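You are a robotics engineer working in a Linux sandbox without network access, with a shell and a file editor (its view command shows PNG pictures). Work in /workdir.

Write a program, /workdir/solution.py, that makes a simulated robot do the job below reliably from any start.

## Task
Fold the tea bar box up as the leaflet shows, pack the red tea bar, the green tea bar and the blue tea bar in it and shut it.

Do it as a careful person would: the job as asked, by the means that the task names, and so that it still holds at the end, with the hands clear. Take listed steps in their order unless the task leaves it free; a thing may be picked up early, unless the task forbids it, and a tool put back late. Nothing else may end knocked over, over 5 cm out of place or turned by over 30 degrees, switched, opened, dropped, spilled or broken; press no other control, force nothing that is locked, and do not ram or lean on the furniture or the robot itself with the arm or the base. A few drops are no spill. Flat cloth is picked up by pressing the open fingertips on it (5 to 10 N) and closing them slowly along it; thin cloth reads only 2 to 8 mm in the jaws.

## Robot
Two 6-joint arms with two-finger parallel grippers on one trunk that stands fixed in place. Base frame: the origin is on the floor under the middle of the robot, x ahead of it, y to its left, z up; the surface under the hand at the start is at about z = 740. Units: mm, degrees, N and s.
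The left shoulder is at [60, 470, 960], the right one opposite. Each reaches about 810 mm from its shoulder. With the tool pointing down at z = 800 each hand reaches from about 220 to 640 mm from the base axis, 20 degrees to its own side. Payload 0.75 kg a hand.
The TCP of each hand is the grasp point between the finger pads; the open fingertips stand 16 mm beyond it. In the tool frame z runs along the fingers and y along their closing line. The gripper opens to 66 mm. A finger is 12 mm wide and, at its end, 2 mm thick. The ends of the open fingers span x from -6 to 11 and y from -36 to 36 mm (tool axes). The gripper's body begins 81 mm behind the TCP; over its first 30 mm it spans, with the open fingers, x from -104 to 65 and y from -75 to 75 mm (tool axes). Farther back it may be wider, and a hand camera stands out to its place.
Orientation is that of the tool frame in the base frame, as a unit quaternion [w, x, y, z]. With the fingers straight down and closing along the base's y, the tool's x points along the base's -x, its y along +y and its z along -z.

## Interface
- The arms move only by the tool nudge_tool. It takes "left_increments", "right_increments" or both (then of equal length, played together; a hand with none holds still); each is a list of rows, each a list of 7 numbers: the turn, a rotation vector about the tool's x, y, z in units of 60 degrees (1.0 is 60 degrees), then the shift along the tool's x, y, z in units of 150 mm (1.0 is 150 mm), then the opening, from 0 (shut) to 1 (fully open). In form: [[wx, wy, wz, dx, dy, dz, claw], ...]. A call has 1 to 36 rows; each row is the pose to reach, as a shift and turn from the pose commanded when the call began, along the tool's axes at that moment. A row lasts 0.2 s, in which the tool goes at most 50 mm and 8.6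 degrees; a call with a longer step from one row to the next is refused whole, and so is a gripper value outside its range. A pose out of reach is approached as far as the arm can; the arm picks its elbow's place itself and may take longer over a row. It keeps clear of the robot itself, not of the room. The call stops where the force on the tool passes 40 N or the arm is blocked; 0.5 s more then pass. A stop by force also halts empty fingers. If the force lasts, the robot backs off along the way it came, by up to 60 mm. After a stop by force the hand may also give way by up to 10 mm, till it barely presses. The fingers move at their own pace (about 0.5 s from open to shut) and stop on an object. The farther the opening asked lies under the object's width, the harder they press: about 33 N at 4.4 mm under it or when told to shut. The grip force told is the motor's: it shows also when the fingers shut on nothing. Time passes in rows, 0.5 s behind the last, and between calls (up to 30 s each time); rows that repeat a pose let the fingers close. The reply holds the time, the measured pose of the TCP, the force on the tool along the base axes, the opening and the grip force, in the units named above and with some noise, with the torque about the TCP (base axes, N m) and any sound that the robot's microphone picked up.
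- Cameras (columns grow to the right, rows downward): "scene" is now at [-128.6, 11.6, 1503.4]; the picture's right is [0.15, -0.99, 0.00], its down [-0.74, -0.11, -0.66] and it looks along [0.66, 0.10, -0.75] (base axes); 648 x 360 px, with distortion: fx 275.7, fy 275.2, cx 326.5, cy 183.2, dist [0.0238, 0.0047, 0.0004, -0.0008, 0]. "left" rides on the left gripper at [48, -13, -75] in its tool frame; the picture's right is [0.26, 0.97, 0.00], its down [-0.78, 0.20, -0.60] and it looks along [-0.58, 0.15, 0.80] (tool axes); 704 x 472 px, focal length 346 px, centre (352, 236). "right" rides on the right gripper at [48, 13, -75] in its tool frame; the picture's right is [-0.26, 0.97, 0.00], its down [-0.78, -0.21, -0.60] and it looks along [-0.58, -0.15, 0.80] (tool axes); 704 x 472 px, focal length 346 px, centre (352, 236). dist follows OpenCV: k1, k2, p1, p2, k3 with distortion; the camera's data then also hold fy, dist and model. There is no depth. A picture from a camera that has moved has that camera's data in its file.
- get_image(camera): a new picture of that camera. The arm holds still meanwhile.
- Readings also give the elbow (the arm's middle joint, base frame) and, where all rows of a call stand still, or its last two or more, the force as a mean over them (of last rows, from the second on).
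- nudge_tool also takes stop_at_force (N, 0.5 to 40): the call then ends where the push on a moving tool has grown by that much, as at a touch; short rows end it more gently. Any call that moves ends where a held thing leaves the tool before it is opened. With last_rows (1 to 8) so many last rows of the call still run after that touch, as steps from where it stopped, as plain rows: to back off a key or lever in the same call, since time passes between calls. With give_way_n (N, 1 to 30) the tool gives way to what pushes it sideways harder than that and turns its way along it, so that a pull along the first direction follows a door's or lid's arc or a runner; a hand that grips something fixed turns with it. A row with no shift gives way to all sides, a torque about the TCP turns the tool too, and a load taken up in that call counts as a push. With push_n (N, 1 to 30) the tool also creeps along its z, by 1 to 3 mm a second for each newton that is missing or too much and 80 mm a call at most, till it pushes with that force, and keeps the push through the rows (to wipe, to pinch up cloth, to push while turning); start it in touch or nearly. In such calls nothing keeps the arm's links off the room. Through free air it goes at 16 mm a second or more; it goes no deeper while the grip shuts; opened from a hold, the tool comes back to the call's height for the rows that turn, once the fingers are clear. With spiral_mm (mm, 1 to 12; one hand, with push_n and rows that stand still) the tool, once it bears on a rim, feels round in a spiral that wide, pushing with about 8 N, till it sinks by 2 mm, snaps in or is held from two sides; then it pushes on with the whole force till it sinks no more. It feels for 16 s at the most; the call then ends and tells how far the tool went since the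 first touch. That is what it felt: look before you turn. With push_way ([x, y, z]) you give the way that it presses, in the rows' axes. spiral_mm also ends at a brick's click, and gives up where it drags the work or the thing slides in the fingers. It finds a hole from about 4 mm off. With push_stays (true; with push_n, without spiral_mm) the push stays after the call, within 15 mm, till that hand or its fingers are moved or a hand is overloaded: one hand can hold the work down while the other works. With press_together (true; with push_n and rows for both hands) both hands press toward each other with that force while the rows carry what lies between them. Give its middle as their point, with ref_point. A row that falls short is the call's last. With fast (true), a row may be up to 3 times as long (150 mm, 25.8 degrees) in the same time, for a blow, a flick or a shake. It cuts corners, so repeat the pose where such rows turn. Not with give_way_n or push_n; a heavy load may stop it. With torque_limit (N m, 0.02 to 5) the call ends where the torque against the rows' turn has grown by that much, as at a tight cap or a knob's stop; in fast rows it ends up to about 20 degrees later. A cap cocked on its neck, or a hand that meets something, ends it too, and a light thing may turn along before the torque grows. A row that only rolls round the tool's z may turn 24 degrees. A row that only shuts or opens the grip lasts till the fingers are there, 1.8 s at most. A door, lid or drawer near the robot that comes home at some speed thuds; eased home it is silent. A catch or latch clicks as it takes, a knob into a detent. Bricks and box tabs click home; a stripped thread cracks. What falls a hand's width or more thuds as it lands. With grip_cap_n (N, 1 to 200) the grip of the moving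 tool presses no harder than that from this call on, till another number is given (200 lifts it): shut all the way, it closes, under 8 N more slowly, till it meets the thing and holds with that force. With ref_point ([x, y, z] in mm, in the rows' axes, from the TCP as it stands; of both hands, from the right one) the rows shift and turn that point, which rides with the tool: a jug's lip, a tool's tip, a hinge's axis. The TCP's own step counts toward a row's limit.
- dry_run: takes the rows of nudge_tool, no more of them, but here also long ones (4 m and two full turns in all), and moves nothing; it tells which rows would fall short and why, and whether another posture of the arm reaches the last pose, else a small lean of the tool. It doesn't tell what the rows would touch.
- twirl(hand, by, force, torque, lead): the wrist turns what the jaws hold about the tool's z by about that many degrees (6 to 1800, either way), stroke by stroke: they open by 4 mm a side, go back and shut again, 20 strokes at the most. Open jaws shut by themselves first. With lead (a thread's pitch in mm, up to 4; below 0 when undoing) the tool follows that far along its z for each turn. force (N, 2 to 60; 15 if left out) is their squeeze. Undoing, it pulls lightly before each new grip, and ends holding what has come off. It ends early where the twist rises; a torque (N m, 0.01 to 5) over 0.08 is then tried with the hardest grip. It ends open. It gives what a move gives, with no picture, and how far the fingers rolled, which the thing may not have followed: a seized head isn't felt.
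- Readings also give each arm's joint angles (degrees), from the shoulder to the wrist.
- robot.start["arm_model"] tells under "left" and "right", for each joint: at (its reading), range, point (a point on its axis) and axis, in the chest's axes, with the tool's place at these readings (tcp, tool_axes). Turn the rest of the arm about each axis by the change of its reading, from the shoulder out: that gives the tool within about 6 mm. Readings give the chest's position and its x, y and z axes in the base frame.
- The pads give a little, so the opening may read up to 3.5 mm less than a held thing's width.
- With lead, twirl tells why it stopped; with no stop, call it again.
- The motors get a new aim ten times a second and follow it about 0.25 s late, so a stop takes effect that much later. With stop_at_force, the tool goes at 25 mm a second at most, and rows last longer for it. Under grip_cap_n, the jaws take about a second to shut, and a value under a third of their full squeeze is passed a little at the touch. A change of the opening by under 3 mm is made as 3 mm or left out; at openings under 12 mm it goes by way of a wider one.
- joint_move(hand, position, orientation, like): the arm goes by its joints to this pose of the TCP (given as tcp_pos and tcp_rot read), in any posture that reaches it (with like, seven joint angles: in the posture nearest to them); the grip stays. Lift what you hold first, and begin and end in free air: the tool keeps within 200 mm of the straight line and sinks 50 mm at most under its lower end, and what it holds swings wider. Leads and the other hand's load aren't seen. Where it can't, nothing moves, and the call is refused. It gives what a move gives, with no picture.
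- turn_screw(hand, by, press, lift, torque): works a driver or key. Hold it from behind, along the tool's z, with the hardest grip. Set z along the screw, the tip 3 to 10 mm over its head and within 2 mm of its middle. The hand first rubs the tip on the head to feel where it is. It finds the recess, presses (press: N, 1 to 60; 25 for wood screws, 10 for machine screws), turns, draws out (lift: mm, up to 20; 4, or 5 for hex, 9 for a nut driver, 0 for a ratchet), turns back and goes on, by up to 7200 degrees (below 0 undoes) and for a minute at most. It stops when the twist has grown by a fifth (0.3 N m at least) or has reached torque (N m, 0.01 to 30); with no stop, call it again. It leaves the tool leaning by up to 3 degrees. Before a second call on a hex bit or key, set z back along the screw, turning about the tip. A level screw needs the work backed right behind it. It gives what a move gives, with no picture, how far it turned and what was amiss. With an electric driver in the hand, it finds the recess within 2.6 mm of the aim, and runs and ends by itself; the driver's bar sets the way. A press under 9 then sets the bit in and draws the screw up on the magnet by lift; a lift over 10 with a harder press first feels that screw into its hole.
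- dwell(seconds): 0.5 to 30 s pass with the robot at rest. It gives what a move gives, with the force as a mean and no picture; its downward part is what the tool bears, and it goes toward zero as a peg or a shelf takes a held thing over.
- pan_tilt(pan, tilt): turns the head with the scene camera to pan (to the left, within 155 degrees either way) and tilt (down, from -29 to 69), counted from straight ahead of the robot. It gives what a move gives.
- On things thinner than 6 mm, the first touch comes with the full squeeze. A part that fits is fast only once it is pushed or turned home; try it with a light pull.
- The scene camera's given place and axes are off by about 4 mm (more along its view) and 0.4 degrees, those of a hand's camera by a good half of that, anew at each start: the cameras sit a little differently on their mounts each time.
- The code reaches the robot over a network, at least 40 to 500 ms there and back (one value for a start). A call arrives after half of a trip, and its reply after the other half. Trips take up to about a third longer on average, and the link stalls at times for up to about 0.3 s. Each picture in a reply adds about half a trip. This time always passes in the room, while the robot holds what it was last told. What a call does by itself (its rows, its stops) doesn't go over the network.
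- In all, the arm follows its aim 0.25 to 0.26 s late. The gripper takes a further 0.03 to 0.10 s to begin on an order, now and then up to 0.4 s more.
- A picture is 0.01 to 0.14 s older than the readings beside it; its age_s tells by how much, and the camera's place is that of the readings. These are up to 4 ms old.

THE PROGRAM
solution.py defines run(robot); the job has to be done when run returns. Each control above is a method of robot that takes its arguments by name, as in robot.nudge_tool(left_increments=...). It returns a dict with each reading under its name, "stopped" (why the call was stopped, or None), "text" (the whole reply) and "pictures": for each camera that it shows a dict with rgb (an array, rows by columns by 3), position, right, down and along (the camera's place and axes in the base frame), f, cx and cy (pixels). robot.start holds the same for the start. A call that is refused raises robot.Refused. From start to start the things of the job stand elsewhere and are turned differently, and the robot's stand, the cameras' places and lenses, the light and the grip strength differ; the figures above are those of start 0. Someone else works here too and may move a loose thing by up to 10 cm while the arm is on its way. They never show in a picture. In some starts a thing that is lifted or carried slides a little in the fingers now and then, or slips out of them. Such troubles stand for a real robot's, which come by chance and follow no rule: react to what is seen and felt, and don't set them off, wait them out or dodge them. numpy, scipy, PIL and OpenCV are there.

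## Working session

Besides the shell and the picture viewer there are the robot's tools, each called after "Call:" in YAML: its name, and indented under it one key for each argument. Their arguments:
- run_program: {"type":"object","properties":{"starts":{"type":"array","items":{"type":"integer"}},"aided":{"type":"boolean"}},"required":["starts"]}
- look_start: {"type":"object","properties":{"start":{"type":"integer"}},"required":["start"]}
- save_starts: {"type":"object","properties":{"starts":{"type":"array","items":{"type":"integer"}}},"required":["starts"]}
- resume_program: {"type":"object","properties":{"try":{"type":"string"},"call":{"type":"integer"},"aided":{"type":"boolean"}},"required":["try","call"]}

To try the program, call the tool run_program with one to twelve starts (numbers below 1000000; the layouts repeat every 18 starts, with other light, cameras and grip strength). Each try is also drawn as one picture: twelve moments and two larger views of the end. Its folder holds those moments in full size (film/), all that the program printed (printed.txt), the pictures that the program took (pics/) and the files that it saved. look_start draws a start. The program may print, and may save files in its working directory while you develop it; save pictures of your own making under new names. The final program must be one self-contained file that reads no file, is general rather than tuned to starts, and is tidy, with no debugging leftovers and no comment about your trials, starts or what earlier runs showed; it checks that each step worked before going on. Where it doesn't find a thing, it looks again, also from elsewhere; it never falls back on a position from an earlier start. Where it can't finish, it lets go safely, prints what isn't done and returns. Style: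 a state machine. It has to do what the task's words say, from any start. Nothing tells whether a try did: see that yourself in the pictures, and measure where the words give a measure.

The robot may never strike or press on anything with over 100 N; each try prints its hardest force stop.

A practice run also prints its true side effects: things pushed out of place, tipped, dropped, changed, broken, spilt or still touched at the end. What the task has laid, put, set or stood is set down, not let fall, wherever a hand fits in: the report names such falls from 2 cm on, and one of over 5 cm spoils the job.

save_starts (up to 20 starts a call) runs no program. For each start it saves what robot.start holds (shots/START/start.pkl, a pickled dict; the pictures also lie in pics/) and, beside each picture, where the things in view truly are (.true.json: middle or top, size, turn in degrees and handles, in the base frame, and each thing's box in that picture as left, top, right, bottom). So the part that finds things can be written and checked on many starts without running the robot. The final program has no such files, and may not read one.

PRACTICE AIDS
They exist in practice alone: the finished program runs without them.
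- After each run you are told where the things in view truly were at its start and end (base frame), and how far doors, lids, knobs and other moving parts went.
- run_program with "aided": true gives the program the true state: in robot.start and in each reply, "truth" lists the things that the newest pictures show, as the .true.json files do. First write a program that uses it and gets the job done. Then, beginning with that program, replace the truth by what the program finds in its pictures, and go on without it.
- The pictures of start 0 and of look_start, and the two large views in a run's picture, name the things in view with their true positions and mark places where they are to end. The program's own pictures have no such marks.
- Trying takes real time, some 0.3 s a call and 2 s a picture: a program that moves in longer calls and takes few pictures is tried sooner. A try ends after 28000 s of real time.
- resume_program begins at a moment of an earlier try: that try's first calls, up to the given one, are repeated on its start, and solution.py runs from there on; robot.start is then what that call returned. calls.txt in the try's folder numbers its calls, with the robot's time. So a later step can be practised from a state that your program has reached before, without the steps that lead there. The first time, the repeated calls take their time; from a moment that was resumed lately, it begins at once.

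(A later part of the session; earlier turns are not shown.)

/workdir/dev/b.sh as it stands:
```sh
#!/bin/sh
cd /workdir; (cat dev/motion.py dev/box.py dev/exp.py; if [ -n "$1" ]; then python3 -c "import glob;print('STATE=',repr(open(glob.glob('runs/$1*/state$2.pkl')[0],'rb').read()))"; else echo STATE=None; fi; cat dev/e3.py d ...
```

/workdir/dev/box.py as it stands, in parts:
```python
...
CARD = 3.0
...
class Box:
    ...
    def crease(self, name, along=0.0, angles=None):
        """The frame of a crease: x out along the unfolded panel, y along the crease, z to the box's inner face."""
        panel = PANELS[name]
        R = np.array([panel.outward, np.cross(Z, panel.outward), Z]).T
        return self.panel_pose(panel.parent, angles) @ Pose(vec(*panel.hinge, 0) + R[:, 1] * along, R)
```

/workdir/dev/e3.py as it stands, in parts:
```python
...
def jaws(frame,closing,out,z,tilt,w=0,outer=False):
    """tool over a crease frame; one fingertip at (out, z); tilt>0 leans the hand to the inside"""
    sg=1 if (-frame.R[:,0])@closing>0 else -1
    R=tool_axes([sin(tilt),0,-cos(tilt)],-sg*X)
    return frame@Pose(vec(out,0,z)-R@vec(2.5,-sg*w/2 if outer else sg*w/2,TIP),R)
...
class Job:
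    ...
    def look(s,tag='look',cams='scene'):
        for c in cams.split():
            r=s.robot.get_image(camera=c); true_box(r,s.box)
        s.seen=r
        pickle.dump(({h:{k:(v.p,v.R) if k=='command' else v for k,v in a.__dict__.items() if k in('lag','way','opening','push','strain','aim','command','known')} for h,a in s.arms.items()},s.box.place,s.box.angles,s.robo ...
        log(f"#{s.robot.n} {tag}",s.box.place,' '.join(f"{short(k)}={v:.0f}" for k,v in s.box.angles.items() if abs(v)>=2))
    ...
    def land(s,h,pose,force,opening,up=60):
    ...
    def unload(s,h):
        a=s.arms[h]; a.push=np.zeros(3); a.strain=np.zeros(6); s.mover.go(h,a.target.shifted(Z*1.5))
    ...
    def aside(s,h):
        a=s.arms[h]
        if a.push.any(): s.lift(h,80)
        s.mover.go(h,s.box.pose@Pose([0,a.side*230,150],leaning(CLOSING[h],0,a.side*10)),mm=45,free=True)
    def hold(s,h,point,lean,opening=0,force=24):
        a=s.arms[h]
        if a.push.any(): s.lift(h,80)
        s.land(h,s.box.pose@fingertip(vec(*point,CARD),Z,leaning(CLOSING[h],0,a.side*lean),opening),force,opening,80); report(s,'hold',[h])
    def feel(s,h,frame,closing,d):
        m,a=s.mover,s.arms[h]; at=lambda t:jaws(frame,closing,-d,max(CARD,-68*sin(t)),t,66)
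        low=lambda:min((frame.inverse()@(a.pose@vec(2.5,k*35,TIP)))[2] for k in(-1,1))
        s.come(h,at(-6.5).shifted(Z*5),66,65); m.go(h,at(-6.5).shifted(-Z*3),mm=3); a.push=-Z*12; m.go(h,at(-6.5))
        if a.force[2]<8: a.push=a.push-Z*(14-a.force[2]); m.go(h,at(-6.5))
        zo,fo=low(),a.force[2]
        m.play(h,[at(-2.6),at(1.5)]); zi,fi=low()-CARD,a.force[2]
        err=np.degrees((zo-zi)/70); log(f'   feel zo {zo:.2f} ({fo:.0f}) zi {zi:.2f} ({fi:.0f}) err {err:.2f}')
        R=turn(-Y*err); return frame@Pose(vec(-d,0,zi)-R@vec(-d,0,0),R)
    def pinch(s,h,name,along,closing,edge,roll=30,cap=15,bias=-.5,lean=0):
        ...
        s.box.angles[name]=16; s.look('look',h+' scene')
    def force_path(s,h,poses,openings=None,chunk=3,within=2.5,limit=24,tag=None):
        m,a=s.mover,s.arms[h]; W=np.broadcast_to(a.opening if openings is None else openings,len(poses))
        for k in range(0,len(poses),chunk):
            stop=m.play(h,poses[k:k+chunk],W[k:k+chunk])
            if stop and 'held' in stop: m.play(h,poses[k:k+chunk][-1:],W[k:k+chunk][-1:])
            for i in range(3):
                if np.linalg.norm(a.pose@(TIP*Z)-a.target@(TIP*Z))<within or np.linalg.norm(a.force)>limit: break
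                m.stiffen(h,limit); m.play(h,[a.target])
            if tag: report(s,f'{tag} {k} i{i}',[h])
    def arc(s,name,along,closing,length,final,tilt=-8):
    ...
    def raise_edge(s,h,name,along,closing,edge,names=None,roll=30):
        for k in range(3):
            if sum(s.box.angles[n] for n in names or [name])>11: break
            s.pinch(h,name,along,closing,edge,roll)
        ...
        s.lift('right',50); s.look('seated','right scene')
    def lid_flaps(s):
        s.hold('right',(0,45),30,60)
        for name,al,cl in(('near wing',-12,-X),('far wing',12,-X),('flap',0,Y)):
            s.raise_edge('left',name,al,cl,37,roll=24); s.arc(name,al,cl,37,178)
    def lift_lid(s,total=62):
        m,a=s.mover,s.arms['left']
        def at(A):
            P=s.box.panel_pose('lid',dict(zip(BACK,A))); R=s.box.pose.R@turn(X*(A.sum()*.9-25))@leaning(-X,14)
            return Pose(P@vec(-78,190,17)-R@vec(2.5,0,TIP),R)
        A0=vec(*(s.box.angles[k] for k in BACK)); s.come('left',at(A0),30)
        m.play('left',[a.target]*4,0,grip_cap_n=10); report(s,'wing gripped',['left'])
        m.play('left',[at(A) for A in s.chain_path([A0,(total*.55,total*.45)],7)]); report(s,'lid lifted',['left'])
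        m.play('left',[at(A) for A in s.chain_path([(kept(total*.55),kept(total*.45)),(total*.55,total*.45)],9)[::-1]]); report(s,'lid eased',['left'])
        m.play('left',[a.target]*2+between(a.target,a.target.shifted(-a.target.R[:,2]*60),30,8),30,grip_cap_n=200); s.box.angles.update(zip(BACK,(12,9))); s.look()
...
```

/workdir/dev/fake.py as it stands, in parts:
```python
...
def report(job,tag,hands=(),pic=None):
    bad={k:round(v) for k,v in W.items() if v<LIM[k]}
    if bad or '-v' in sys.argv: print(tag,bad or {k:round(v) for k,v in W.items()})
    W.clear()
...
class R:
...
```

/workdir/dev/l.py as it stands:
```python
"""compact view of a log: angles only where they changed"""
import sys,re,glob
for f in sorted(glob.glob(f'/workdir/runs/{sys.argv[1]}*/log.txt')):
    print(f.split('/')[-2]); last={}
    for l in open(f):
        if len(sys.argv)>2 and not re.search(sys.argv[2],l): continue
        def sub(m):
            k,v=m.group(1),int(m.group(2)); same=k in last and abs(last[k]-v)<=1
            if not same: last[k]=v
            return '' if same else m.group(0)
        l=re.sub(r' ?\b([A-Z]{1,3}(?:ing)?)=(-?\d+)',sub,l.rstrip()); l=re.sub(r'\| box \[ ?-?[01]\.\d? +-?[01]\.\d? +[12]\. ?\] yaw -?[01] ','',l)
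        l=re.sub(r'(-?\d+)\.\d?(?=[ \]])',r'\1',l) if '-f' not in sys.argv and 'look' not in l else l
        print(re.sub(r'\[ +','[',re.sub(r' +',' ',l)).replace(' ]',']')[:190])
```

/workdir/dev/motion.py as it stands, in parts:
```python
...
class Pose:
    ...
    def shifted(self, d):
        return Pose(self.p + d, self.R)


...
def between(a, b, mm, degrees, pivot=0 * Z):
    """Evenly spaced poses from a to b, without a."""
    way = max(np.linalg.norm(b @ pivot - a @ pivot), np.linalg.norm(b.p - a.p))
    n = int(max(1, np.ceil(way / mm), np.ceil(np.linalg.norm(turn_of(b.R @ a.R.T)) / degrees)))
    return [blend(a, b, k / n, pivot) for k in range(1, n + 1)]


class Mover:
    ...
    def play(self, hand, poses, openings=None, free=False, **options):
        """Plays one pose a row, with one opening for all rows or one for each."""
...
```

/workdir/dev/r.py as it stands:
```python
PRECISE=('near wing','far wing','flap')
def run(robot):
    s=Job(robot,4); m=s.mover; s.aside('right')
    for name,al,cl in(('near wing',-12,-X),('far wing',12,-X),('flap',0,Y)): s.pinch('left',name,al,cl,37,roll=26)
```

```bash
cd /workdir; ls runs/041_start4 runs/039_start4 runs/033_start4; cat dev/flat.py; cat dev/fake.py; python3 dev/l.py 041; ls shots/0 shots/0/pics
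```

```text
runs/033_start4:
calls.txt
film
film.png
log.txt
pics
printed.txt
solution.py
state1.pkl
state100.pkl
state116.pkl
state123.pkl
state138.pkl
state147.pkl
state155.pkl
state16.pkl
state184.pkl
state30.pkl
state43.pkl
state53.pkl
state64.pkl
state86.pkl

runs/039_start4:
calls.txt
film
film.png
log.txt
pics
printed.txt
solution.py
state220.pkl
state226.pkl
state243.pkl
state260.pkl
state275.pkl

runs/041_start4:
calls.txt
film
film.png
log.txt
pics
printed.txt
solution.py
state241.pkl
import cv2,numpy as np,json
from scipy.optimize import least_squares
from scipy.spatial.transform import Rotation as Rot
from scipy.ndimage import map_coordinates as mc, gaussian_filter1d as gf
np.set_printoptions(precision=2,suppress=True,linewidth=200)
half=[[0,286],[65,286],[77.5,250],[82,249.2],[82,243],[119,229],[119,163],[111,148],[103,137],[96,129.5],[89,125],[82,123.3],[82,116.6],[86.5,116.6],[86.5,68.2],[89.6,68.2],[89.6,120.7],[120,120.7],[130,100],[130,68.2],[131.5,68.2],[131.5,-68.2],[130,-68.2],[130,-107],[120,-126],[89,-126],[89,-68.2],[87.5,-71.6],[87.5,-116.6],[83.5,-116.6],[83.5,-123.4],[80.5,-165.5],[64,-165.5],[62,-168.5],[32,-168.5],[30,-165.5],[0,-165.5]]
slot=[[29,-62.3],[29,-67],[65.5,-67],[65.5,-62.3],[29,-62.3]]
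creases=[[[86.5,-60],[86.5,60]],[[0,71.6],[75,71.6]],[[0,-71.6],[25,-71.6]],[[0,116.6],[75,116.6]],[[0,249.2],[70,249.2]],[[82,130],[82,235]],[[95,68.2],[125,68.2]],[[95,-68.2],[125,-68.2]]]
class V:
  def __init__(v,d,Rb,cb):
    v.d=d; v.im=d['rgb'][...,::-1].copy()
    v.R=Rot.from_matrix(Rb.T@np.array([d['right'],d['down'],d['along']]).T).as_matrix(); v.p=Rb.T@(np.array(d['position'])-cb)
    g=cv2.GaussianBlur(v.im.astype('f4'),(0,0),0.7)+1
    v.c=np.log(g[...,2]/g[...,1]); v.l=g.mean(-1); v.dark=cv2.dilate(cv2.morphologyEx((v.l<65).astype('u1'),cv2.MORPH_OPEN,np.ones((9,9))),np.ones((9,9)))
    v.t=np.zeros(6)
def proj(v,P,t=None):
    t=v.t if t is None else t
    R=Rot.from_rotvec(t[:3]).as_matrix()@v.R; Q=(np.c_[P,np.zeros(len(P))]-v.p-t[3:])@R
    return Q[:,:2]/np.maximum(Q[:,2:],1)*v.d['f']+[v.d['cx']-.5,v.d['cy']-.5]
def samples(poly,step=4):
    P=[];N=[]
    for s in(1,-1):
        q=np.array(poly,float)*[s,1]
        for A,B in zip(q[:-1],q[1:]):
            L=np.linalg.norm(B-A)
            if L<9: continue
            t=(B-A)/L
            for k in np.arange(3,L-2.9,step): P.append(A+t*k);N.append(s*np.array([-t[1],t[0]]))
    return np.array(P),np.array(N)
P,N=map(np.concatenate,zip(samples(half[:11]),samples(half[17:26]),samples(half[30:])))
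CP=np.concatenate([samples(c)[0] for c in creases]);CN=np.concatenate([samples(c)[1] for c in creases])
def meas(v,P,N,r,crease=False):
    s=np.arange(-r,r+.01,0.2); Q=(P[:,None]+N[:,None]*s[None,:,None]).reshape(-1,2); uv=proj(v,Q)
    ok=((uv>2)&(uv<[701,469])).all(1)&(mc(v.dark,uv.T[::-1],order=0)==0); ok=ok.reshape(len(P),-1).all(1)
    if crease:
        l=gf(mc(v.l,uv.T[::-1],order=1).reshape(len(P),-1),6,axis=1); k=l.argmin(1); ok&=(k>2)&(k<len(s)-3)
    else:
        c=mc(v.c,uv.T[::-1],order=1).reshape(len(P),-1); g=-gf(c,3,axis=1,order=1); k=g.argmax(1); ok&=g.max(1)>0.01
    return ok,proj(v,P+N*s[k][:,None])
def back(v,uv,t,z=0):
    R=Rot.from_rotvec(t[:3]).as_matrix()@v.R; d=np.c_[(uv-[v.d['cx']-.5,v.d['cy']-.5])/v.d['f'],np.ones(len(uv))]@R.T; o=v.p+t[3:]
    return (o+d*((z-o[2])/d[:,2])[:,None])[:,:2]
def zz(v,P,N): return np.where(((v.p[:2]-P)*N).sum(1)>0,-2.,0)
def fit(v):
    for r in (25,18,12,8,5,4,4):
        ok,uv=meas(v,P,N,r); ok2,uv2=meas(v,CP,CN,min(r,5),True)
        wc=0 if r>5 else .7
        z=zz(v,P,N)
        fun=lambda t: np.r_[((back(v,uv[ok],t,z[ok])-P[ok])*N[ok]).sum(1),wc*((back(v,uv2[ok2],t)-CP[ok2])*CN[ok2]).sum(1),t[:3]*(10 if r<8 else 60),t[3:]*(.03 if r<8 else .3)]
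        res=least_squares(fun,v.t,loss='soft_l1',f_scale=.5); v.t=res.x
    v.ok,v.uv,v.ok2,v.uv2,v.z=ok,uv,ok2,uv2,z
    v.cov=np.linalg.inv(res.jac.T@res.jac)*.25
    return np.median(abs(fun(v.t))),ok.sum()
"""offline: perfect tracking, reports reach and clearances per reported stage"""
import pickle,sys,os
os.chdir('/tmp')
exec(open('/workdir/solution.py').read())
def panel_points(box,st=6):
    out=[]
    for k,p in PANELS.items():
        o=np.array(p.outline); g=np.stack(np.meshgrid(np.arange(o[:,0].min(),o[:,0].max()+1,st),np.arange(o[:,1].min(),o[:,1].max()+1,st)),-1).reshape(-1,2)
        g=g[[cv2.pointPolygonTest(o.astype('f4'),(float(a),float(b)),False)>=0 for a,b in g]]
        e=np.concatenate([np.linspace(a,b,int(np.linalg.norm(a-b)/st)+2) for a,b in zip(o,np.roll(o,1,0))]); g=np.r_[g,e]
        out.append(box.panel_pose(k)@np.c_[g,np.full(len(g),1.5)])
    return np.concatenate(out)
W={}
JOB=[None]
def measure(self,cur,moving):
    P={h:hand_points(a,a.forward(cur[h].q+a.offset),cur[h].opening,cur[h].q+a.offset) for h,a in self.arms.items()}
    d=cKDTree(P['left'][0]).query(P['right'][0],distance_upper_bound=99)[0].min()
    B=np.concatenate([P[h][0][P[h][1]:] for h in moving])
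    bp=panel_points(JOB[0].box); bp=bp[bp[:,2]>748]
    v=dict(hands=min(d,99),table=B[:,2].min()-740,platform=np.hypot(np.maximum(B[:,0]-165,0),np.maximum(B[:,2]-850,0)).min(),
           box=cKDTree(bp).query(B,distance_upper_bound=99)[0].min() if len(bp) else 99,
           wrist=min(abs(cur[h].q[4]) for h in moving),elbow=min(cur[h].q[2] for h in moving),roll=min(175-abs(cur[h].q[5]) for h in moving))
    for k in v: W[k]=min(W.get(k,99),v[k])
def fsend(self,steps,**o):
    n=max(map(len,steps.values()))
    for k in sorted({*range(0,n,2),n-1}):
        measure(self,{h:steps[h][min(k,len(steps[h])-1)] if h in steps else Step(a.aim,0,0,a.opening) for h,a in self.arms.items()},steps)
    for h in steps:
        a=self.arms[h]; a.aim,a.way,a.command,a.opening=steps[h][-1]; a.q=a.aim.copy(); a.force=-a.push; a.width=a.opening
def fjump(self,h,pose,like=None):
    a=self.arms[h]; q=a.inverse(pose,vec(45,40,60,0,70,0) if like is None else like)
    if q is None: raise Trouble(f'jump {h} {pose.p}')
    q0=a.q
    for t in np.linspace(0,1,8): measure(self,{g:Step(q0+(q-q0)*t if g==h else b.aim,0,0,b.opening) for g,b in self.arms.items()},[h])
    a.aim=q-a.offset; a.q=a.aim.copy()
Mover.send=fsend; Mover.jump=fjump
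LIM=dict(hands=22,table=22,platform=25,box=12,wrist=15,elbow=25,roll=10)
def report(job,tag,hands=(),pic=None):
    bad={k:round(v) for k,v in W.items() if v<LIM[k]}
    if bad or '-v' in sys.argv: print(tag,bad or {k:round(v) for k,v in W.items()})
    W.clear()
def flook(s,tag='look',cams=''):
    report(s,tag); print('  --',s.box.place,' '.join(f"{short(k)}={v:.0f}" for k,v in s.box.angles.items() if abs(v)>=2))
Job.look=flook
_init=Job.__init__
def finit(s,robot,n=0):
    _init(s,robot,n); JOB[0]=s; s.box=Box(400,58,-9)
Job.__init__=finit
class R:
    start=pickle.load(open('/workdir/shots/0/start.pkl','rb')); Refused=Exception
    def __getattr__(s,k): return lambda **a:s.start
if __name__=='__main__': run(R())
041_start4
 f 27 [[-22.4, 4], [43.0, 0]] f 25 [[-8.8, 3], [40.0, 0]] g 14.9
399 #235 squeezed: FW=89 WT=83 IW=96 NS=90 NBE=92 FS=90 FBE=94 | box [-4 -0 2] yaw 1 | l tip [-97 196 1] e [-1 -0 0] F [-1 2 25] w 48.9
400 #236 pinch first: NWing=12 | box [-4 -0 2] yaw 1 | l tip [-97 196 6] e [0 -0 -0] F [-0 2 19] w 48.3
402 #237 second: | box [-8 1 2] yaw 1 | l tip [-94 199 10] e [0 1 -6] F [1 -1 7] w 30.3
#241 look [372. 56.1 3.3] NFE=90 FFE=90
 f 26 [[44.0, 0], [-21.3, 3]] f 25 [[41.7, 0], [-15.6, 3]] g 13.7
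417 #248 squeezed: FWing=0 | box [2 -0 2] yaw -0 | l tip [95 197 1] e [-1 -0 0] F [-0 1 25] w 57.4
419 #249 pinch first: FWing=14 | box [2 -0 2] yaw -0 | l tip [94 197 6] e [-3 -0 -0] F [-0 2 33] w 56.7
shots/0:
pics
start.pkl

shots/0/pics:
000_left.json
000_left.png
000_left.true.json
000_right.json
000_right.png
000_right.true.json
000_scene.json
000_scene.png
000_scene.true.json
```

View /workdir/start0/pics/000_scene.png

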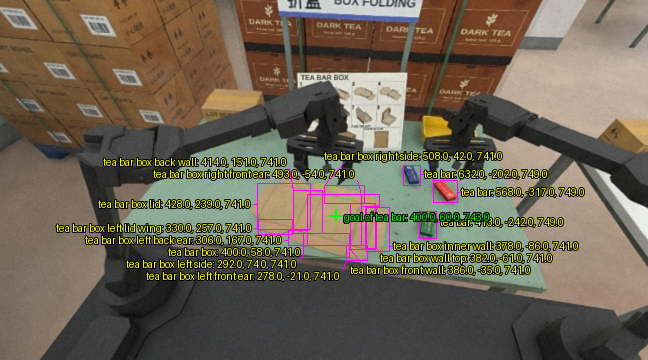

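```bash
cd /workdir; python3 - <<'E'
import re
s=open('dev/e3.py').read()
a=s.index("    def feel(s"); b=s.index("    def force_path")
s=s[:a]+'''    def pinch(s,h,name,along,closing,edge,roll=26,cap=15,bias=-.5):
        m,a=s.mover,s.arms[h]; frame=s.box.crease(name,along,dict.fromkeys(s.box.angles,0))
        d=66-edge-7; t0=-np.degrees(3/68)+bias
        at=lambda t,w,z=CARD:jaws(frame,closing,-d+66-w,z,t,w+2*np.clip(t/3,0,2))
        s.land(h,at(t0,66),28,66,70); w=59
        for k in range(3):
            m.play(h,[at(t0,w)]*4,edge-8,grip_cap_n=cap); w=a.width; report(s,f'squeezed {k}',[h])
            m.play(h,[at(t,w) for t in np.linspace(2.5,roll,4)],w-7); report(s,f'rolled',[h])
            if a.width>w-5.5 or k==2: break
            m.play(h,[at(t,w) for t in np.linspace(roll,t0,6)[1:]],min(66,w+5),grip_cap_n=200); report(s,f'back',[h])
        s.unload(h); last=at(roll,w,CARD+5)
        m.play(h,[last.shifted(frame.R[:,0]*k) for k in(0,2,4,6)]+between(last,last.shifted(Z*60+frame.R[:,0]*14),30,8),66,grip_cap_n=200)
        s.box.angles[name]=16; s.look('look')
'''+s[b:]
a=s.index("    def lid_flaps"); b=s.index("    def lift_lid")
s=s[:a]+'''    def lid_flaps(s):
        s.aside('right')
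        for name,al,cl in(('near wing',-12,-X),('far wing',12,X),('flap',0,Y)): s.raise_edge('left',name,al,cl,37,roll=24)
        s.aside('left'); s.hold('right',(0,45),30,60)
        for name,al,cl in(('flap',0,Y),('near wing',-12,-X),('far wing',12,-X)): s.arc(name,al,cl,37,178)
'''+s[b:]
open('dev/e3.py','w').write(s)
open('dev/r.py','w').write('''PRECISE=('near wing','far wing','flap')
def run(robot):
    s=Job(robot,4); s.lid_flaps()
''')
E
dev/b.sh 039_start4 226; python3 dev/fake.py
```

```text
  -- [400.  58.  -9.] NWing=16
  -- [400.  58.  -9.] NWing=16 FWing=16
  -- [400.  58.  -9.] F=16 NWing=16 FWing=16
  -- [400.  58.  -9.] F=95 NWing=16 FWing=16
  -- [400.  58.  -9.] F=95 NWing=95 FWing=16
  -- [400.  58.  -9.] F=95 NWing=95 FWing=95
```

Call:
resume_program:
  try: "039_start4"
  call: 226
  aided: true

```text
start 4: the program ran to its end; ended at 683 s after 154 calls; force stops 13, the hardest at 53 N; side effects: gs flat box is still touched; picture: runs/042_start4/film.png
truly, at the start (base frame, mm): tea bar box middle [404.0, 11.0, 741.0], turned -6.0 degrees; tea bar middle [405.0, -271.0, 749.0], turned 91.0 degrees; tea bar box inside top [405.0, 13.0, 743.0], turned -6.0 degrees; tea bar middle [597.0, -99.0, 749.0], turned -78.0 degrees; tea bar middle [518.0, -218.0, 749.0], turned -51.0 degrees; tea bar box left back ear middle [305.0, 115.0, 741.0], turned to 0.0 degrees (shut 90.0, open 0.0); tea bar box back wall middle [414.0, 105.0, 741.0], turned to -0.0 degrees (shut 90.0, open 0.0); tea bar box left side middle [296.0, 22.0, 741.0], turned to 0.0 degrees (shut 90.0, open 0.0); tea bar box left lid wing middle [325.0, 206.0, 741.0], turned to 0.0 degrees (shut 90.0, open 0.0); tea bar box lid middle [423.0, 193.0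, 741.0], turned to -0.0 degrees (shut 90.0, open 0.0); tea bar box left front ear middle [286.0, -75.0, 741.0], turned to -0.0 degrees (shut 90.0, open 0.0); tea bar box front wall middle [395.0, -83.0, 741.0], turned to -0.0 degrees (shut 90.0, open 0.0); tea bar box right back ear middle [522.0, 93.0, 741.0], turned to 0.0 degrees (shut 90.0, open 0.0); tea bar box right side middle [513.0, 0.0, 741.0], turned to 0.0 degrees (shut 90.0, open 0.0); tea bar box right lid wing middle [522.0, 186.0, 741.0], turned to 0.0 degrees (shut 90.0, open 0.0); tea bar box lid flap middle [431.0, 277.0, 741.0], turned to 0.0 degrees (shut 90.0, open 0.0)
truly, at the end (base frame, mm): tea bar box middle [388.0, 58.0, 741.0], turned 2.0 degrees; tea bar middle [405.0, -271.0, 749.0], turned 91.0 degrees; tea bar box inside top [388.0, 60.0, 743.0], turned 2.0 degrees; tea bar middle [597.0, -99.0, 749.0], turned -78.0 degrees; tea bar box back wall middle [385.0, 153.0, 741.0], turned to 0.1 degrees (shut 90.0, open 0.0); tea bar box right back ear middle [447.0, 127.0, 764.0], turned to 93.8 degrees (shut 90.0, open 0.0); tea bar box left back ear middle [325.0, 123.0, 764.0], turned to 91.7 degrees (shut 90.0, open 0.0); tea bar box right side middle [475.0, 62.0, 764.0], turned to 89.8 degrees (shut 90.0, open 0.0); tea bar box left side middle [302.0, 55.0, 764.0], turned to 89.9 degrees (shut 90.0, open 0.0); tea bar box inner wall middle [391.0, -6.0, 765.0], turned to 95.9 degrees (shut 90.0, open 0.0); tea bar box wall top middle [391.0, -10.0, 787.0], turned to 83.1 degrees (shut 90.0, open 0.0); tea bar box lid flap middle [379.0, 305.0, 759.0], turned to 99.8 degrees (shut 90.0, open 0.0); tea bar box right lid wing middle [480.0, 248.0, 742.0], turned to 0.2 degrees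 (shut 90.0, open 0.0); tea bar box lid middle [381.0, 242.0, 742.0], turned to -0.1 degrees (shut 90.0, open 0.0); tea bar box left lid wing middle [282.0, 240.0, 742.0], turned to 1.3 degrees (shut 90.0, open 0.0); leaflet middle [703.0, 202.0, 873.0], turned -71.0 degrees
truly, parts that move: tea bar box left back ear turns from 90 (shut) to 0 (open) degrees: 0 at the start, 0 to 92 on the way, 91.7 at the end; tea bar box back wall turns from 90 (shut) to 0 (open) degrees: -0 at the start, -0.1 to 0.1 on the way, 0.1 at the end; tea bar box left side turns from 90 (shut) to 0 (open) degrees: 0 at the start, 0 to 89.9 on the way, 89.9 at the end; tea bar box left lid wing turns from 90 (shut) to 0 (open) degrees: 0 at the start, 0 to 1.8 on the way, 1.3 at the end; tea bar box lid turns from 90 (shut) to 0 (open) degrees: -0 at the start, -0.1 to -0 on the way, -0.1 at the end; tea bar box left front ear turns from 90 (shut) to 0 (open) degrees: -0 at the start, -0 to -0 on the way, -0 at the end; tea bar box front wall turns from 90 (shut) to 0 (open) degrees: -0 at the start, -0 to 89.4 on the way, 89.4 at the end; tea bar box right back ear turns from 90 (shut) to 0 (open) degrees: 0 at the start, 0 to 94 on the way, 93.8 at the end
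5.5] 
356 nudge_tool ['left_increments'] [-1.8, 3.1, 6.5] [3.2, 4.1, 21.9] [383.6, 250.9, 768.3] [391.6, 87.8, 755.5] 
357 nudge_tool ['left_increments'] [-2.4, 4.9, 13.4] [2.9, 6.2, 20.8] [383.6, 250.9, 768.2] [391.7, 87.7, 755.4] 
358 nudge_tool ['left_increments'] [-3.0, 4.2, 16.1] [2.2, 5.2, 20.7] [384.1, 251.0, 768.1] [391.7, 87.7, 755.4] 
359 nudge_tool ['left_increments'] [-2.4, 7.1, 22.2] [3.3, 5.2, 20.5] [384.3, 251.0, 768.1] [391.7, 87.7, 755.4] 
360 nudge_tool ['left_increments'] [-0.1, 0.1, -0.9] [1.2, 4.1, 22.5] [378.5, 287.0, 850.9] [391.6, 87.7, 755.5] 
362 nudge_tool ['left_increments'] [0.7, -0.3, 0.6] [2.0, 3.9, 23.4] [286.0, 256.3, 763.7] [391.5, 87.7, 755.5] 
363 nudge_tool ['left_increments'] [-1.4, 0.2, 1.0] [1.3, 3.7, 23.6] [348.8, 259.2, 794.7] [391.6, 87.5, 755.6] 
364 nudge_tool ['left_increments'] [-2.2, 0.6, 1.0] [0.7, 3.7, 22.7] [361.7, 258.9, 784.0] [391.6, 87.5, 755.6] 
365 nudge_tool ['left_increments'] [-0.8, 0.6, 1.0] [2.2, 3.6, 22.2] [362.3, 258.4, 784.0] [391.6, 87.5, 755.6] 
366 nudge_tool ['left_increments'] [-1.5, 0.1, 0.0] [1.6, 4.5, 22.5] [361.3, 258.9, 783.3] [391.6, 87.5, 755.6] 
367 nudge_tool ['left_increments'] [-0.3, 0.9, 0.5] [1.6, 2.8, 22.2] [365.2, 260.6, 764.4] [391.6, 87.5, 755.6] 
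368 nudge_tool ['left_increments'] [-0.4, 1.2, 1.1] [1.7, 3.4, 21.8] [367.4, 261.0, 764.8] [391.6, 87.5, 755.6] 
369 nudge_tool ['left_increments'] [0.1, 0.4, 0.0] [1.7, 3.1, 21.5] [320.4, 258.8, 860.6] [391.6, 87.5, 755.6] 
371 nudge_tool ['left_increments'] [0.5, -0.8, 0.0] [1.3, 3.3, 22.6] [473.7, 263.5, 762.5] [391.6, 87.5, 755.6] 
372 nudge_tool ['left_increments'] [2.0, -0.9, -0.7] [1.9, 3.8, 22.6] [473.8, 262.3, 762.5] [391.6, 87.5, 755.6] 
373 nudge_tool ['left_increments'] [2.8, -0.8, -1.6] [1.5, 4.6, 22.7] [471.5, 263.4, 764.1] [391.6, 87.4, 755.6] 
374 nudge_tool ['left_increments'] [-1.5, 0.5, 0.0] [1.3, 4.0, 22.1] [475.1, 261.9, 765.9] [391.6, 87.4, 755.6] 
375 nudge_tool ['left_increments'] [0.5, -0.3, 0.1] [2.2, 3.1, 23.2] [475.0, 262.6, 764.7] [391.6, 87.4, 755.6] 
376 nudge_tool ['left_increments'] [2.2, -0.5, -1.5] [1.2, 3.0, 22.3] [410.6, 259.4, 797.4] [391.6, 87.4, 755.6] 
377 nudge_tool ['left_increments'] [0.6, 0.0, 1.8] [1.4, 4.2, 21.8] [398.0, 260.3, 784.7] [391.6, 87.4, 755.6] 
378 nudge_tool ['left_increments'] [-0.2, -0.2, 0.5] [1.3, 3.0, 22.9] [390.5, 258.9, 765.6] [391.6, 87.4, 755.6] 
379 nudge_tool ['left_increments'] [-0.1, -0.4, -0.8] [1.0, 3.7, 22.1] [435.6, 261.7, 860.7] [391.6, 87.4, 755.6]
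```

```bash
cd /workdir; python3 dev/l.py 042
```

```text
042_start4
399 #235 squeezed 0: FW=89 WT=83 IW=96 NS=90 NBE=92 FS=90 FBE=94 | box [-4 -1 2] yaw 1 | l tip [-96 197 2] e [-0 0 0] F [-2 1 25] w 49.2
401 #236 rolled: | box [-5 -1 2] yaw 1 | l tip [-93 197 12] e [7 0 -1] F [3 0 15] w 42.7
403 #237 back: | box [-5 -1 2] yaw 1 | l tip [-100 197 2] e [0 -0 0] F [0 -0 27] w 53.6
409 #238 squeezed 1: NWing=0 | box [-6 -1 2] yaw 1 | l tip [-101 196 2] e [0 -0 0] F [-2 2 22] w 47.8
412 #239 rolled: | box [-7 -1 2] yaw 1 | l tip [-97 196 12] e [4 -0 -1] F [1 0 15] w 40.6
414 #240 back:.2 | box [-7 -1 2] yaw 1 | l tip [-104 196 2] e [-2 -1 0] F [-4 1 26] w 51.9
420 #241 squeezed 2:.3 | box [-7 -1 2] yaw 1 | l tip [-102 196 2] e [-0 -1 0] F [-3 1 22] w 47.5
422 #242 rolled: | box [-8 -1 2] yaw 1 | l tip [-98 196 11] e [3 -1 -1] F [1 -1 13] w 40.2
#245 look [373.6 52.6 2.9] NFE=90 FFE=90
434 #249 squeezed 0:.2 | box [-3 -0 2] yaw 0 | l tip [-97 196 2] e [-0 -0 0] F [-3 1 23] w 46.7
436 #250 rolled:.2 | box [-4 0 2] yaw 0 | l tip [-93 197 11] e [8 -0 -1] F [3 -0 18] w 39.6
 !! clearance hands 999 table 68 platform 14
438 #251 back:.3 | box [-4 0 2] yaw 0 | l tip [-101 196 3] e [1 -1 1] F [-0 -0 25] w 51.4
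 !! clearance hands 999 table 84 platform 14
444 #252 squeezed 1:.5 | box [-4 -0 2] yaw 0 | l tip [-99 196 3] e [3 -1 1] F [1 1 20] w 46.3
 !! clearance hands 999 table 68 platform 14
446 #253 rolled:.6 | box [-5 -0 2] yaw 0 | l tip [-95 196 12] e [7 -1 -0] F [2 0 17] w 40.0
 !! clearance hands 999 table 68 platform 14
448 #254 back:.6 | box [-5 -0 2] yaw 0 | l tip [-102 196 3] e [0 -1 1] F [-1 -0 26] w 50.6
 !! clearance hands 999 table 84 platform 14
454 #255 squeezed 2:.8 | box [-6 -0 2] yaw 0 | l tip [-100 196 2] e [2 -1 1] F [-0 -0 21] w 46.0
 !! clearance hands 999 table 68 platform 14
457 #256 rolled:.5 | box [-6 -0 2] yaw 0 | l tip [-96 196 12] e [6 -1 -0] F [2 0 19] w 38.6
#259 look [369.3 52.3 2.9]
468 #263 squeezed 0:.5 | box [-2 -0 2] yaw 0 | l tip [-93 198 2] e [3 0 1] F [2 1 19] w 51.5
470 #264 rolled:.3 | box [-3 -0 2] yaw 0 | l tip [-89 198 13] e [10 0 -0] F [3 1 17] w 45.3
 !! clearance hands 999 table 69 platform 12
472 #265 back:.3 | box [-3 -0 2] yaw 0 | l tip [-97 197 5] e [0 0 0] F [6 -1 21] w 56 left hand out of reach, approached as far as the arm can: row 6 (row 6: the arm would meet the robot's b
 !! clearance hands 999 table 84 platform 12
473 #266 squeezed 1:.3 | box [-3 -0 2] yaw 0 | l tip [-97 197 5] e [0 0 0] F [5 -1 21] w 57 left hand out of reach, approached as far as the arm can: row 1 (row 1: the arm would meet the rob
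474 #267 rolled:.3 | box [-8 0 2] yaw 1 | l tip [-97 197 4] e [0 0 0] F [7 -0 16] w 42 left hand out of reach, approached as far as the arm can: row 1 (row 1: the arm would meet the robot's 
475 #268 back:.3 | box [-12 0 2] yaw 1 | l tip [-105 198 5] e [0 0 0] F [-1 2 31] w 48 left hand out of reach, approached as far as the arm can: row 1 (row 1: the arm would meet the robot's 
476 #269 squeezed 2:.3 | box [-11 0 2] yaw 1 | l tip [-110 198 5] e [0 0 0] F [-5 0 34] w 60 left hand out of reach, approached as far as the arm can: row 1 (row 1: the arm would meet the ro
 !! clearance hands 999 table 70 platform 15
478 #270 rolled:.3 | box [-11 0 2] yaw 1 | l tip [-107 197 5] e [0 0 0] F [-2 0 7] w 53 stopped in row 4 (left hand): the force on the tool passed its limit at 46 N (the readings are from af
#273 look [359. 51.9 4.]
496 #280 squeezed 0:.3 | l tip [94 191 1] e [-1 -0 0] F [0 -0 27] w 57.6
498 #281 rolled:.3 FWing=0 | l tip [90 192 9] e [0 0 0] F [-0 1 1] w 51 stopped in row 5 (left hand): the force on the tool passed its limit at 46 N (the readings are from after the stop); t
499 #282 back:.3 | l tip [92 192 11] e [0 0 0] F [-1 0 5] w 62 stopped in row 4 (left hand): the force on the tool passed its limit at 45 N (the readings are from after the stop); the comman
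501 #283 squeezed 1:.3 | box [2 -0 2] yaw -0 | l tip [90 191 3] e [-6 -1 2] F [-6 3 32] w 28.0
502 #284 rolled:.3 | box [2 -0 2] yaw -0 | l tip [93 191 4] e [0 0 0] F [-1 1 0] w 19 stopped in row 3 (left hand): the force on the tool passed its limit at 46 N (the readings are from afte
504 #285 back:.3 | box [3 -0 2] yaw -1 | l tip [90 191 5] e [0 0 0] F [-2 1 0] w 32 stopped in row 4 (left hand): the force on the tool passed its limit at 53 N (the readings are from after 
505 #286 squeezed 2:.3 | box [11 -2 2] yaw -0 | l tip [98 188 4] e [0 0 0] F [0 -0 4] w 28 stopped in row 4 (left hand): the force on the tool passed its limit at 40 N (the readings are from
507 #287 rolled:.3 | box [11 -2 2] yaw -0 | l tip [101 190 6] e [0 0 0] F [-0 1 0] w 22 stopped in row 4 (left hand): the force on the tool passed its limit at 44 N (the readings are from af
#290 look [374.4 49.7 2.9]
521 #296 squeezed 0:.3 | box [2 0 2] yaw 0 | l tip [98 193 1] e [2 0 0] F [2 1 27] w 51.1
522 #297 rolled:.3 | box [2 0 2] yaw 0 | l tip [94 193 11] e [0 0 0] F [-0 2 1] w 45 stopped in row 5 (left hand): the force on the tool passed its limit at 44 N (the readings are from after
524 #298 back:.3 | box [2 0 2] yaw 0 | l tip [97 193 11] e [0 0 0] F [-0 -1 5] w 56 stopped in row 4 (left hand): the force on the tool passed its limit at 43 N (the readings are from after 
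526 #299 squeezed 1:.3 | box [3 0 2] yaw -1 | l tip [92 192 4] e [-8 -0 2] F [-7 4 30] w 29.6
528 #300 rolled:.3 | box [3 0 2] yaw -1 | l tip [95 191 5] e [0 0 0] F [-2 1 1] w 21 stopped in row 4 (left hand): the force on the tool passed its limit at 46 N (the readings are from after
529 #301 back:.3 | l tip [95 191 7] e [0 0 0] F [-2 0 1] w 34 stopped in row 5 (left hand): the force on the tool passed its limit at 53 N (the readings are from after the stop); the command
531 #302 squeezed 2:.3 | box [5 -1 2] yaw 0 | l tip [99 189 4] e [-11 -2 1] F [-12 6 33] w 26.2
533 #303 rolled:.3 | box [5 -1 2] yaw 0 | l tip [103 189 7] e [0 0 0] F [-2 0 0] w 19 stopped in row 5 (left hand): the force on the tool passed its limit at 44 N (the readings are from afte
#306 look [382.4 50.2 2.1]
547 #312 squeezed 0:.3 | box [2 0 2] yaw -0 | l tip [98 192 1] e [2 0 0] F [1 0 29] w 51.4
548 #313 rolled:.3 | box [2 0 2] yaw -0 | l tip [93 193 9] e [0 0 0] F [-3 0 0] w 45 stopped in row 5 (left hand): the force on the tool passed its limit at 45 N (the readings are from after
550 #314 back:.3 | box [2 -0 2] yaw -0 | l tip [99 191 1] e [-1 -0 0] F [-5 2 24] w 55.7
557 #315 squeezed 1:.3 | box [3 -0 2] yaw -0 | l tip [100 191 1] e [0 -0 0] F [0 -0 26] w 50.0
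559 #316 rolled:.3 | box [3 -0 2] yaw -0 | l tip [95 191 12] e [-5 -0 -1] F [-4 3 37] w 41.7
561 #317 back:.3 | box [3 -0 2] yaw -0 | l tip [102 191 1] e [1 -1 0] F [1 -0 21] w 54.2
568 #318 squeezed 2:.3 | box [5 -0 2] yaw -0 | l tip [102 191 1] e [1 -1 0] F [4 -0 25] w 49.7
570 #319 rolled:.3 | box [5 -0 2] yaw -0 | l tip [96 191 12] e [-4 -1 -1] F [0 2 33] w 41.5
#322 look [386.3 50.9 1.9]
587 #330 squeezed 0:.3 | box [0 4 2] yaw 0 | l tip [-1 260 1] e [-3 -2 0] F [-2 1 25] w 56.1
588 #331 rolled:.3 | box [0 6 2] yaw 0 | l tip [-0 256 13] e [-3 -7 -1] F [0 -3 16] w 49.5
590 #332 back:.3 | box [0 6 2] yaw 0 | l tip [0 265 1] e [-2 -0 0] F [-1 0 32] w 61.3
597 #333 squeezed 1:.3 | box [2 8 2] yaw 0 | l tip [0 265 1] e [-2 0 0] F [-1 1 24] w 55.3
599 #334 rolled: F=0.4.3 | box [2 9 2] yaw 0 | l tip [0 260 13] e [-2 -4 -1] F [-0 -1 17] w 47.8
601 #335 back:.7.3 | box [2 9 2] yaw 0 | l tip [0 268 1] e [-1 2 0] F [-1 2 30] w 60.2
608 #336 squeezed 2:.7.3 | box [3 10 2] yaw 0 | l tip [0 266 1] e [-2 1 0] F [-1 2 24] w 54.9
609 #337 rolled: F=40.3.3 | box [3 10 2] yaw 0 | l tip [0 263 13] e [-2 -2 -1] F [-1 -0 19] w 51.3
#340 look [388.9 59.4 2.3] F=15
628 #349 hold:.4 | r tip [1 44 3] e [1 1 -1] F [2 6 20] w 59.9
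636 #351 arc 120: F=114.0 | l tip [2 205 30] e [-0 3 -0] F [-2 4 4] w 66.0
641 #355 arc 0 i2: F=147.4 | l tip [4 191 22] e [1 -0 -0] F [0 3 1] w 66.0
646 #359 arc 3 i2: F=172.0.3 | l tip [4 186 12] e [2 -1 3] F [-2 7 22] w 66.0
#361 look [388.7 58.6 2.3] F=100
657 #363 arc 120:.8.3 | l tip [-28 197 39] e [1 0 -0] F [-1 0 1] w 66.0
661 #366 arc 0 i2:.8.3 | l tip [-16 196 27] e [1 -0 0] F [-1 0 0] w 66.0
663 #368 arc 3 i1:.8.3 | l tip [-9 198 9] e [0 0 -0] F [-0 1 1] w 66.0
#370 look [388.4 58.4 2.2]
676 #376 arc 120:.8.3 | l tip [29 196 40] e [0 -0 0] F [2 -0 -1] w 66.0
678 #377 arc 0 i0:.8.3 | l tip [17 198 28] e [0 0 0] F [0 -0 1] w 66.0
680 #378 arc 3 i0:.8.3 | l tip [9 197 8] e [-0 -0 -0] F [-0 -0 0] w 66.0
#380 look [388.4 58.4 2.2]
```

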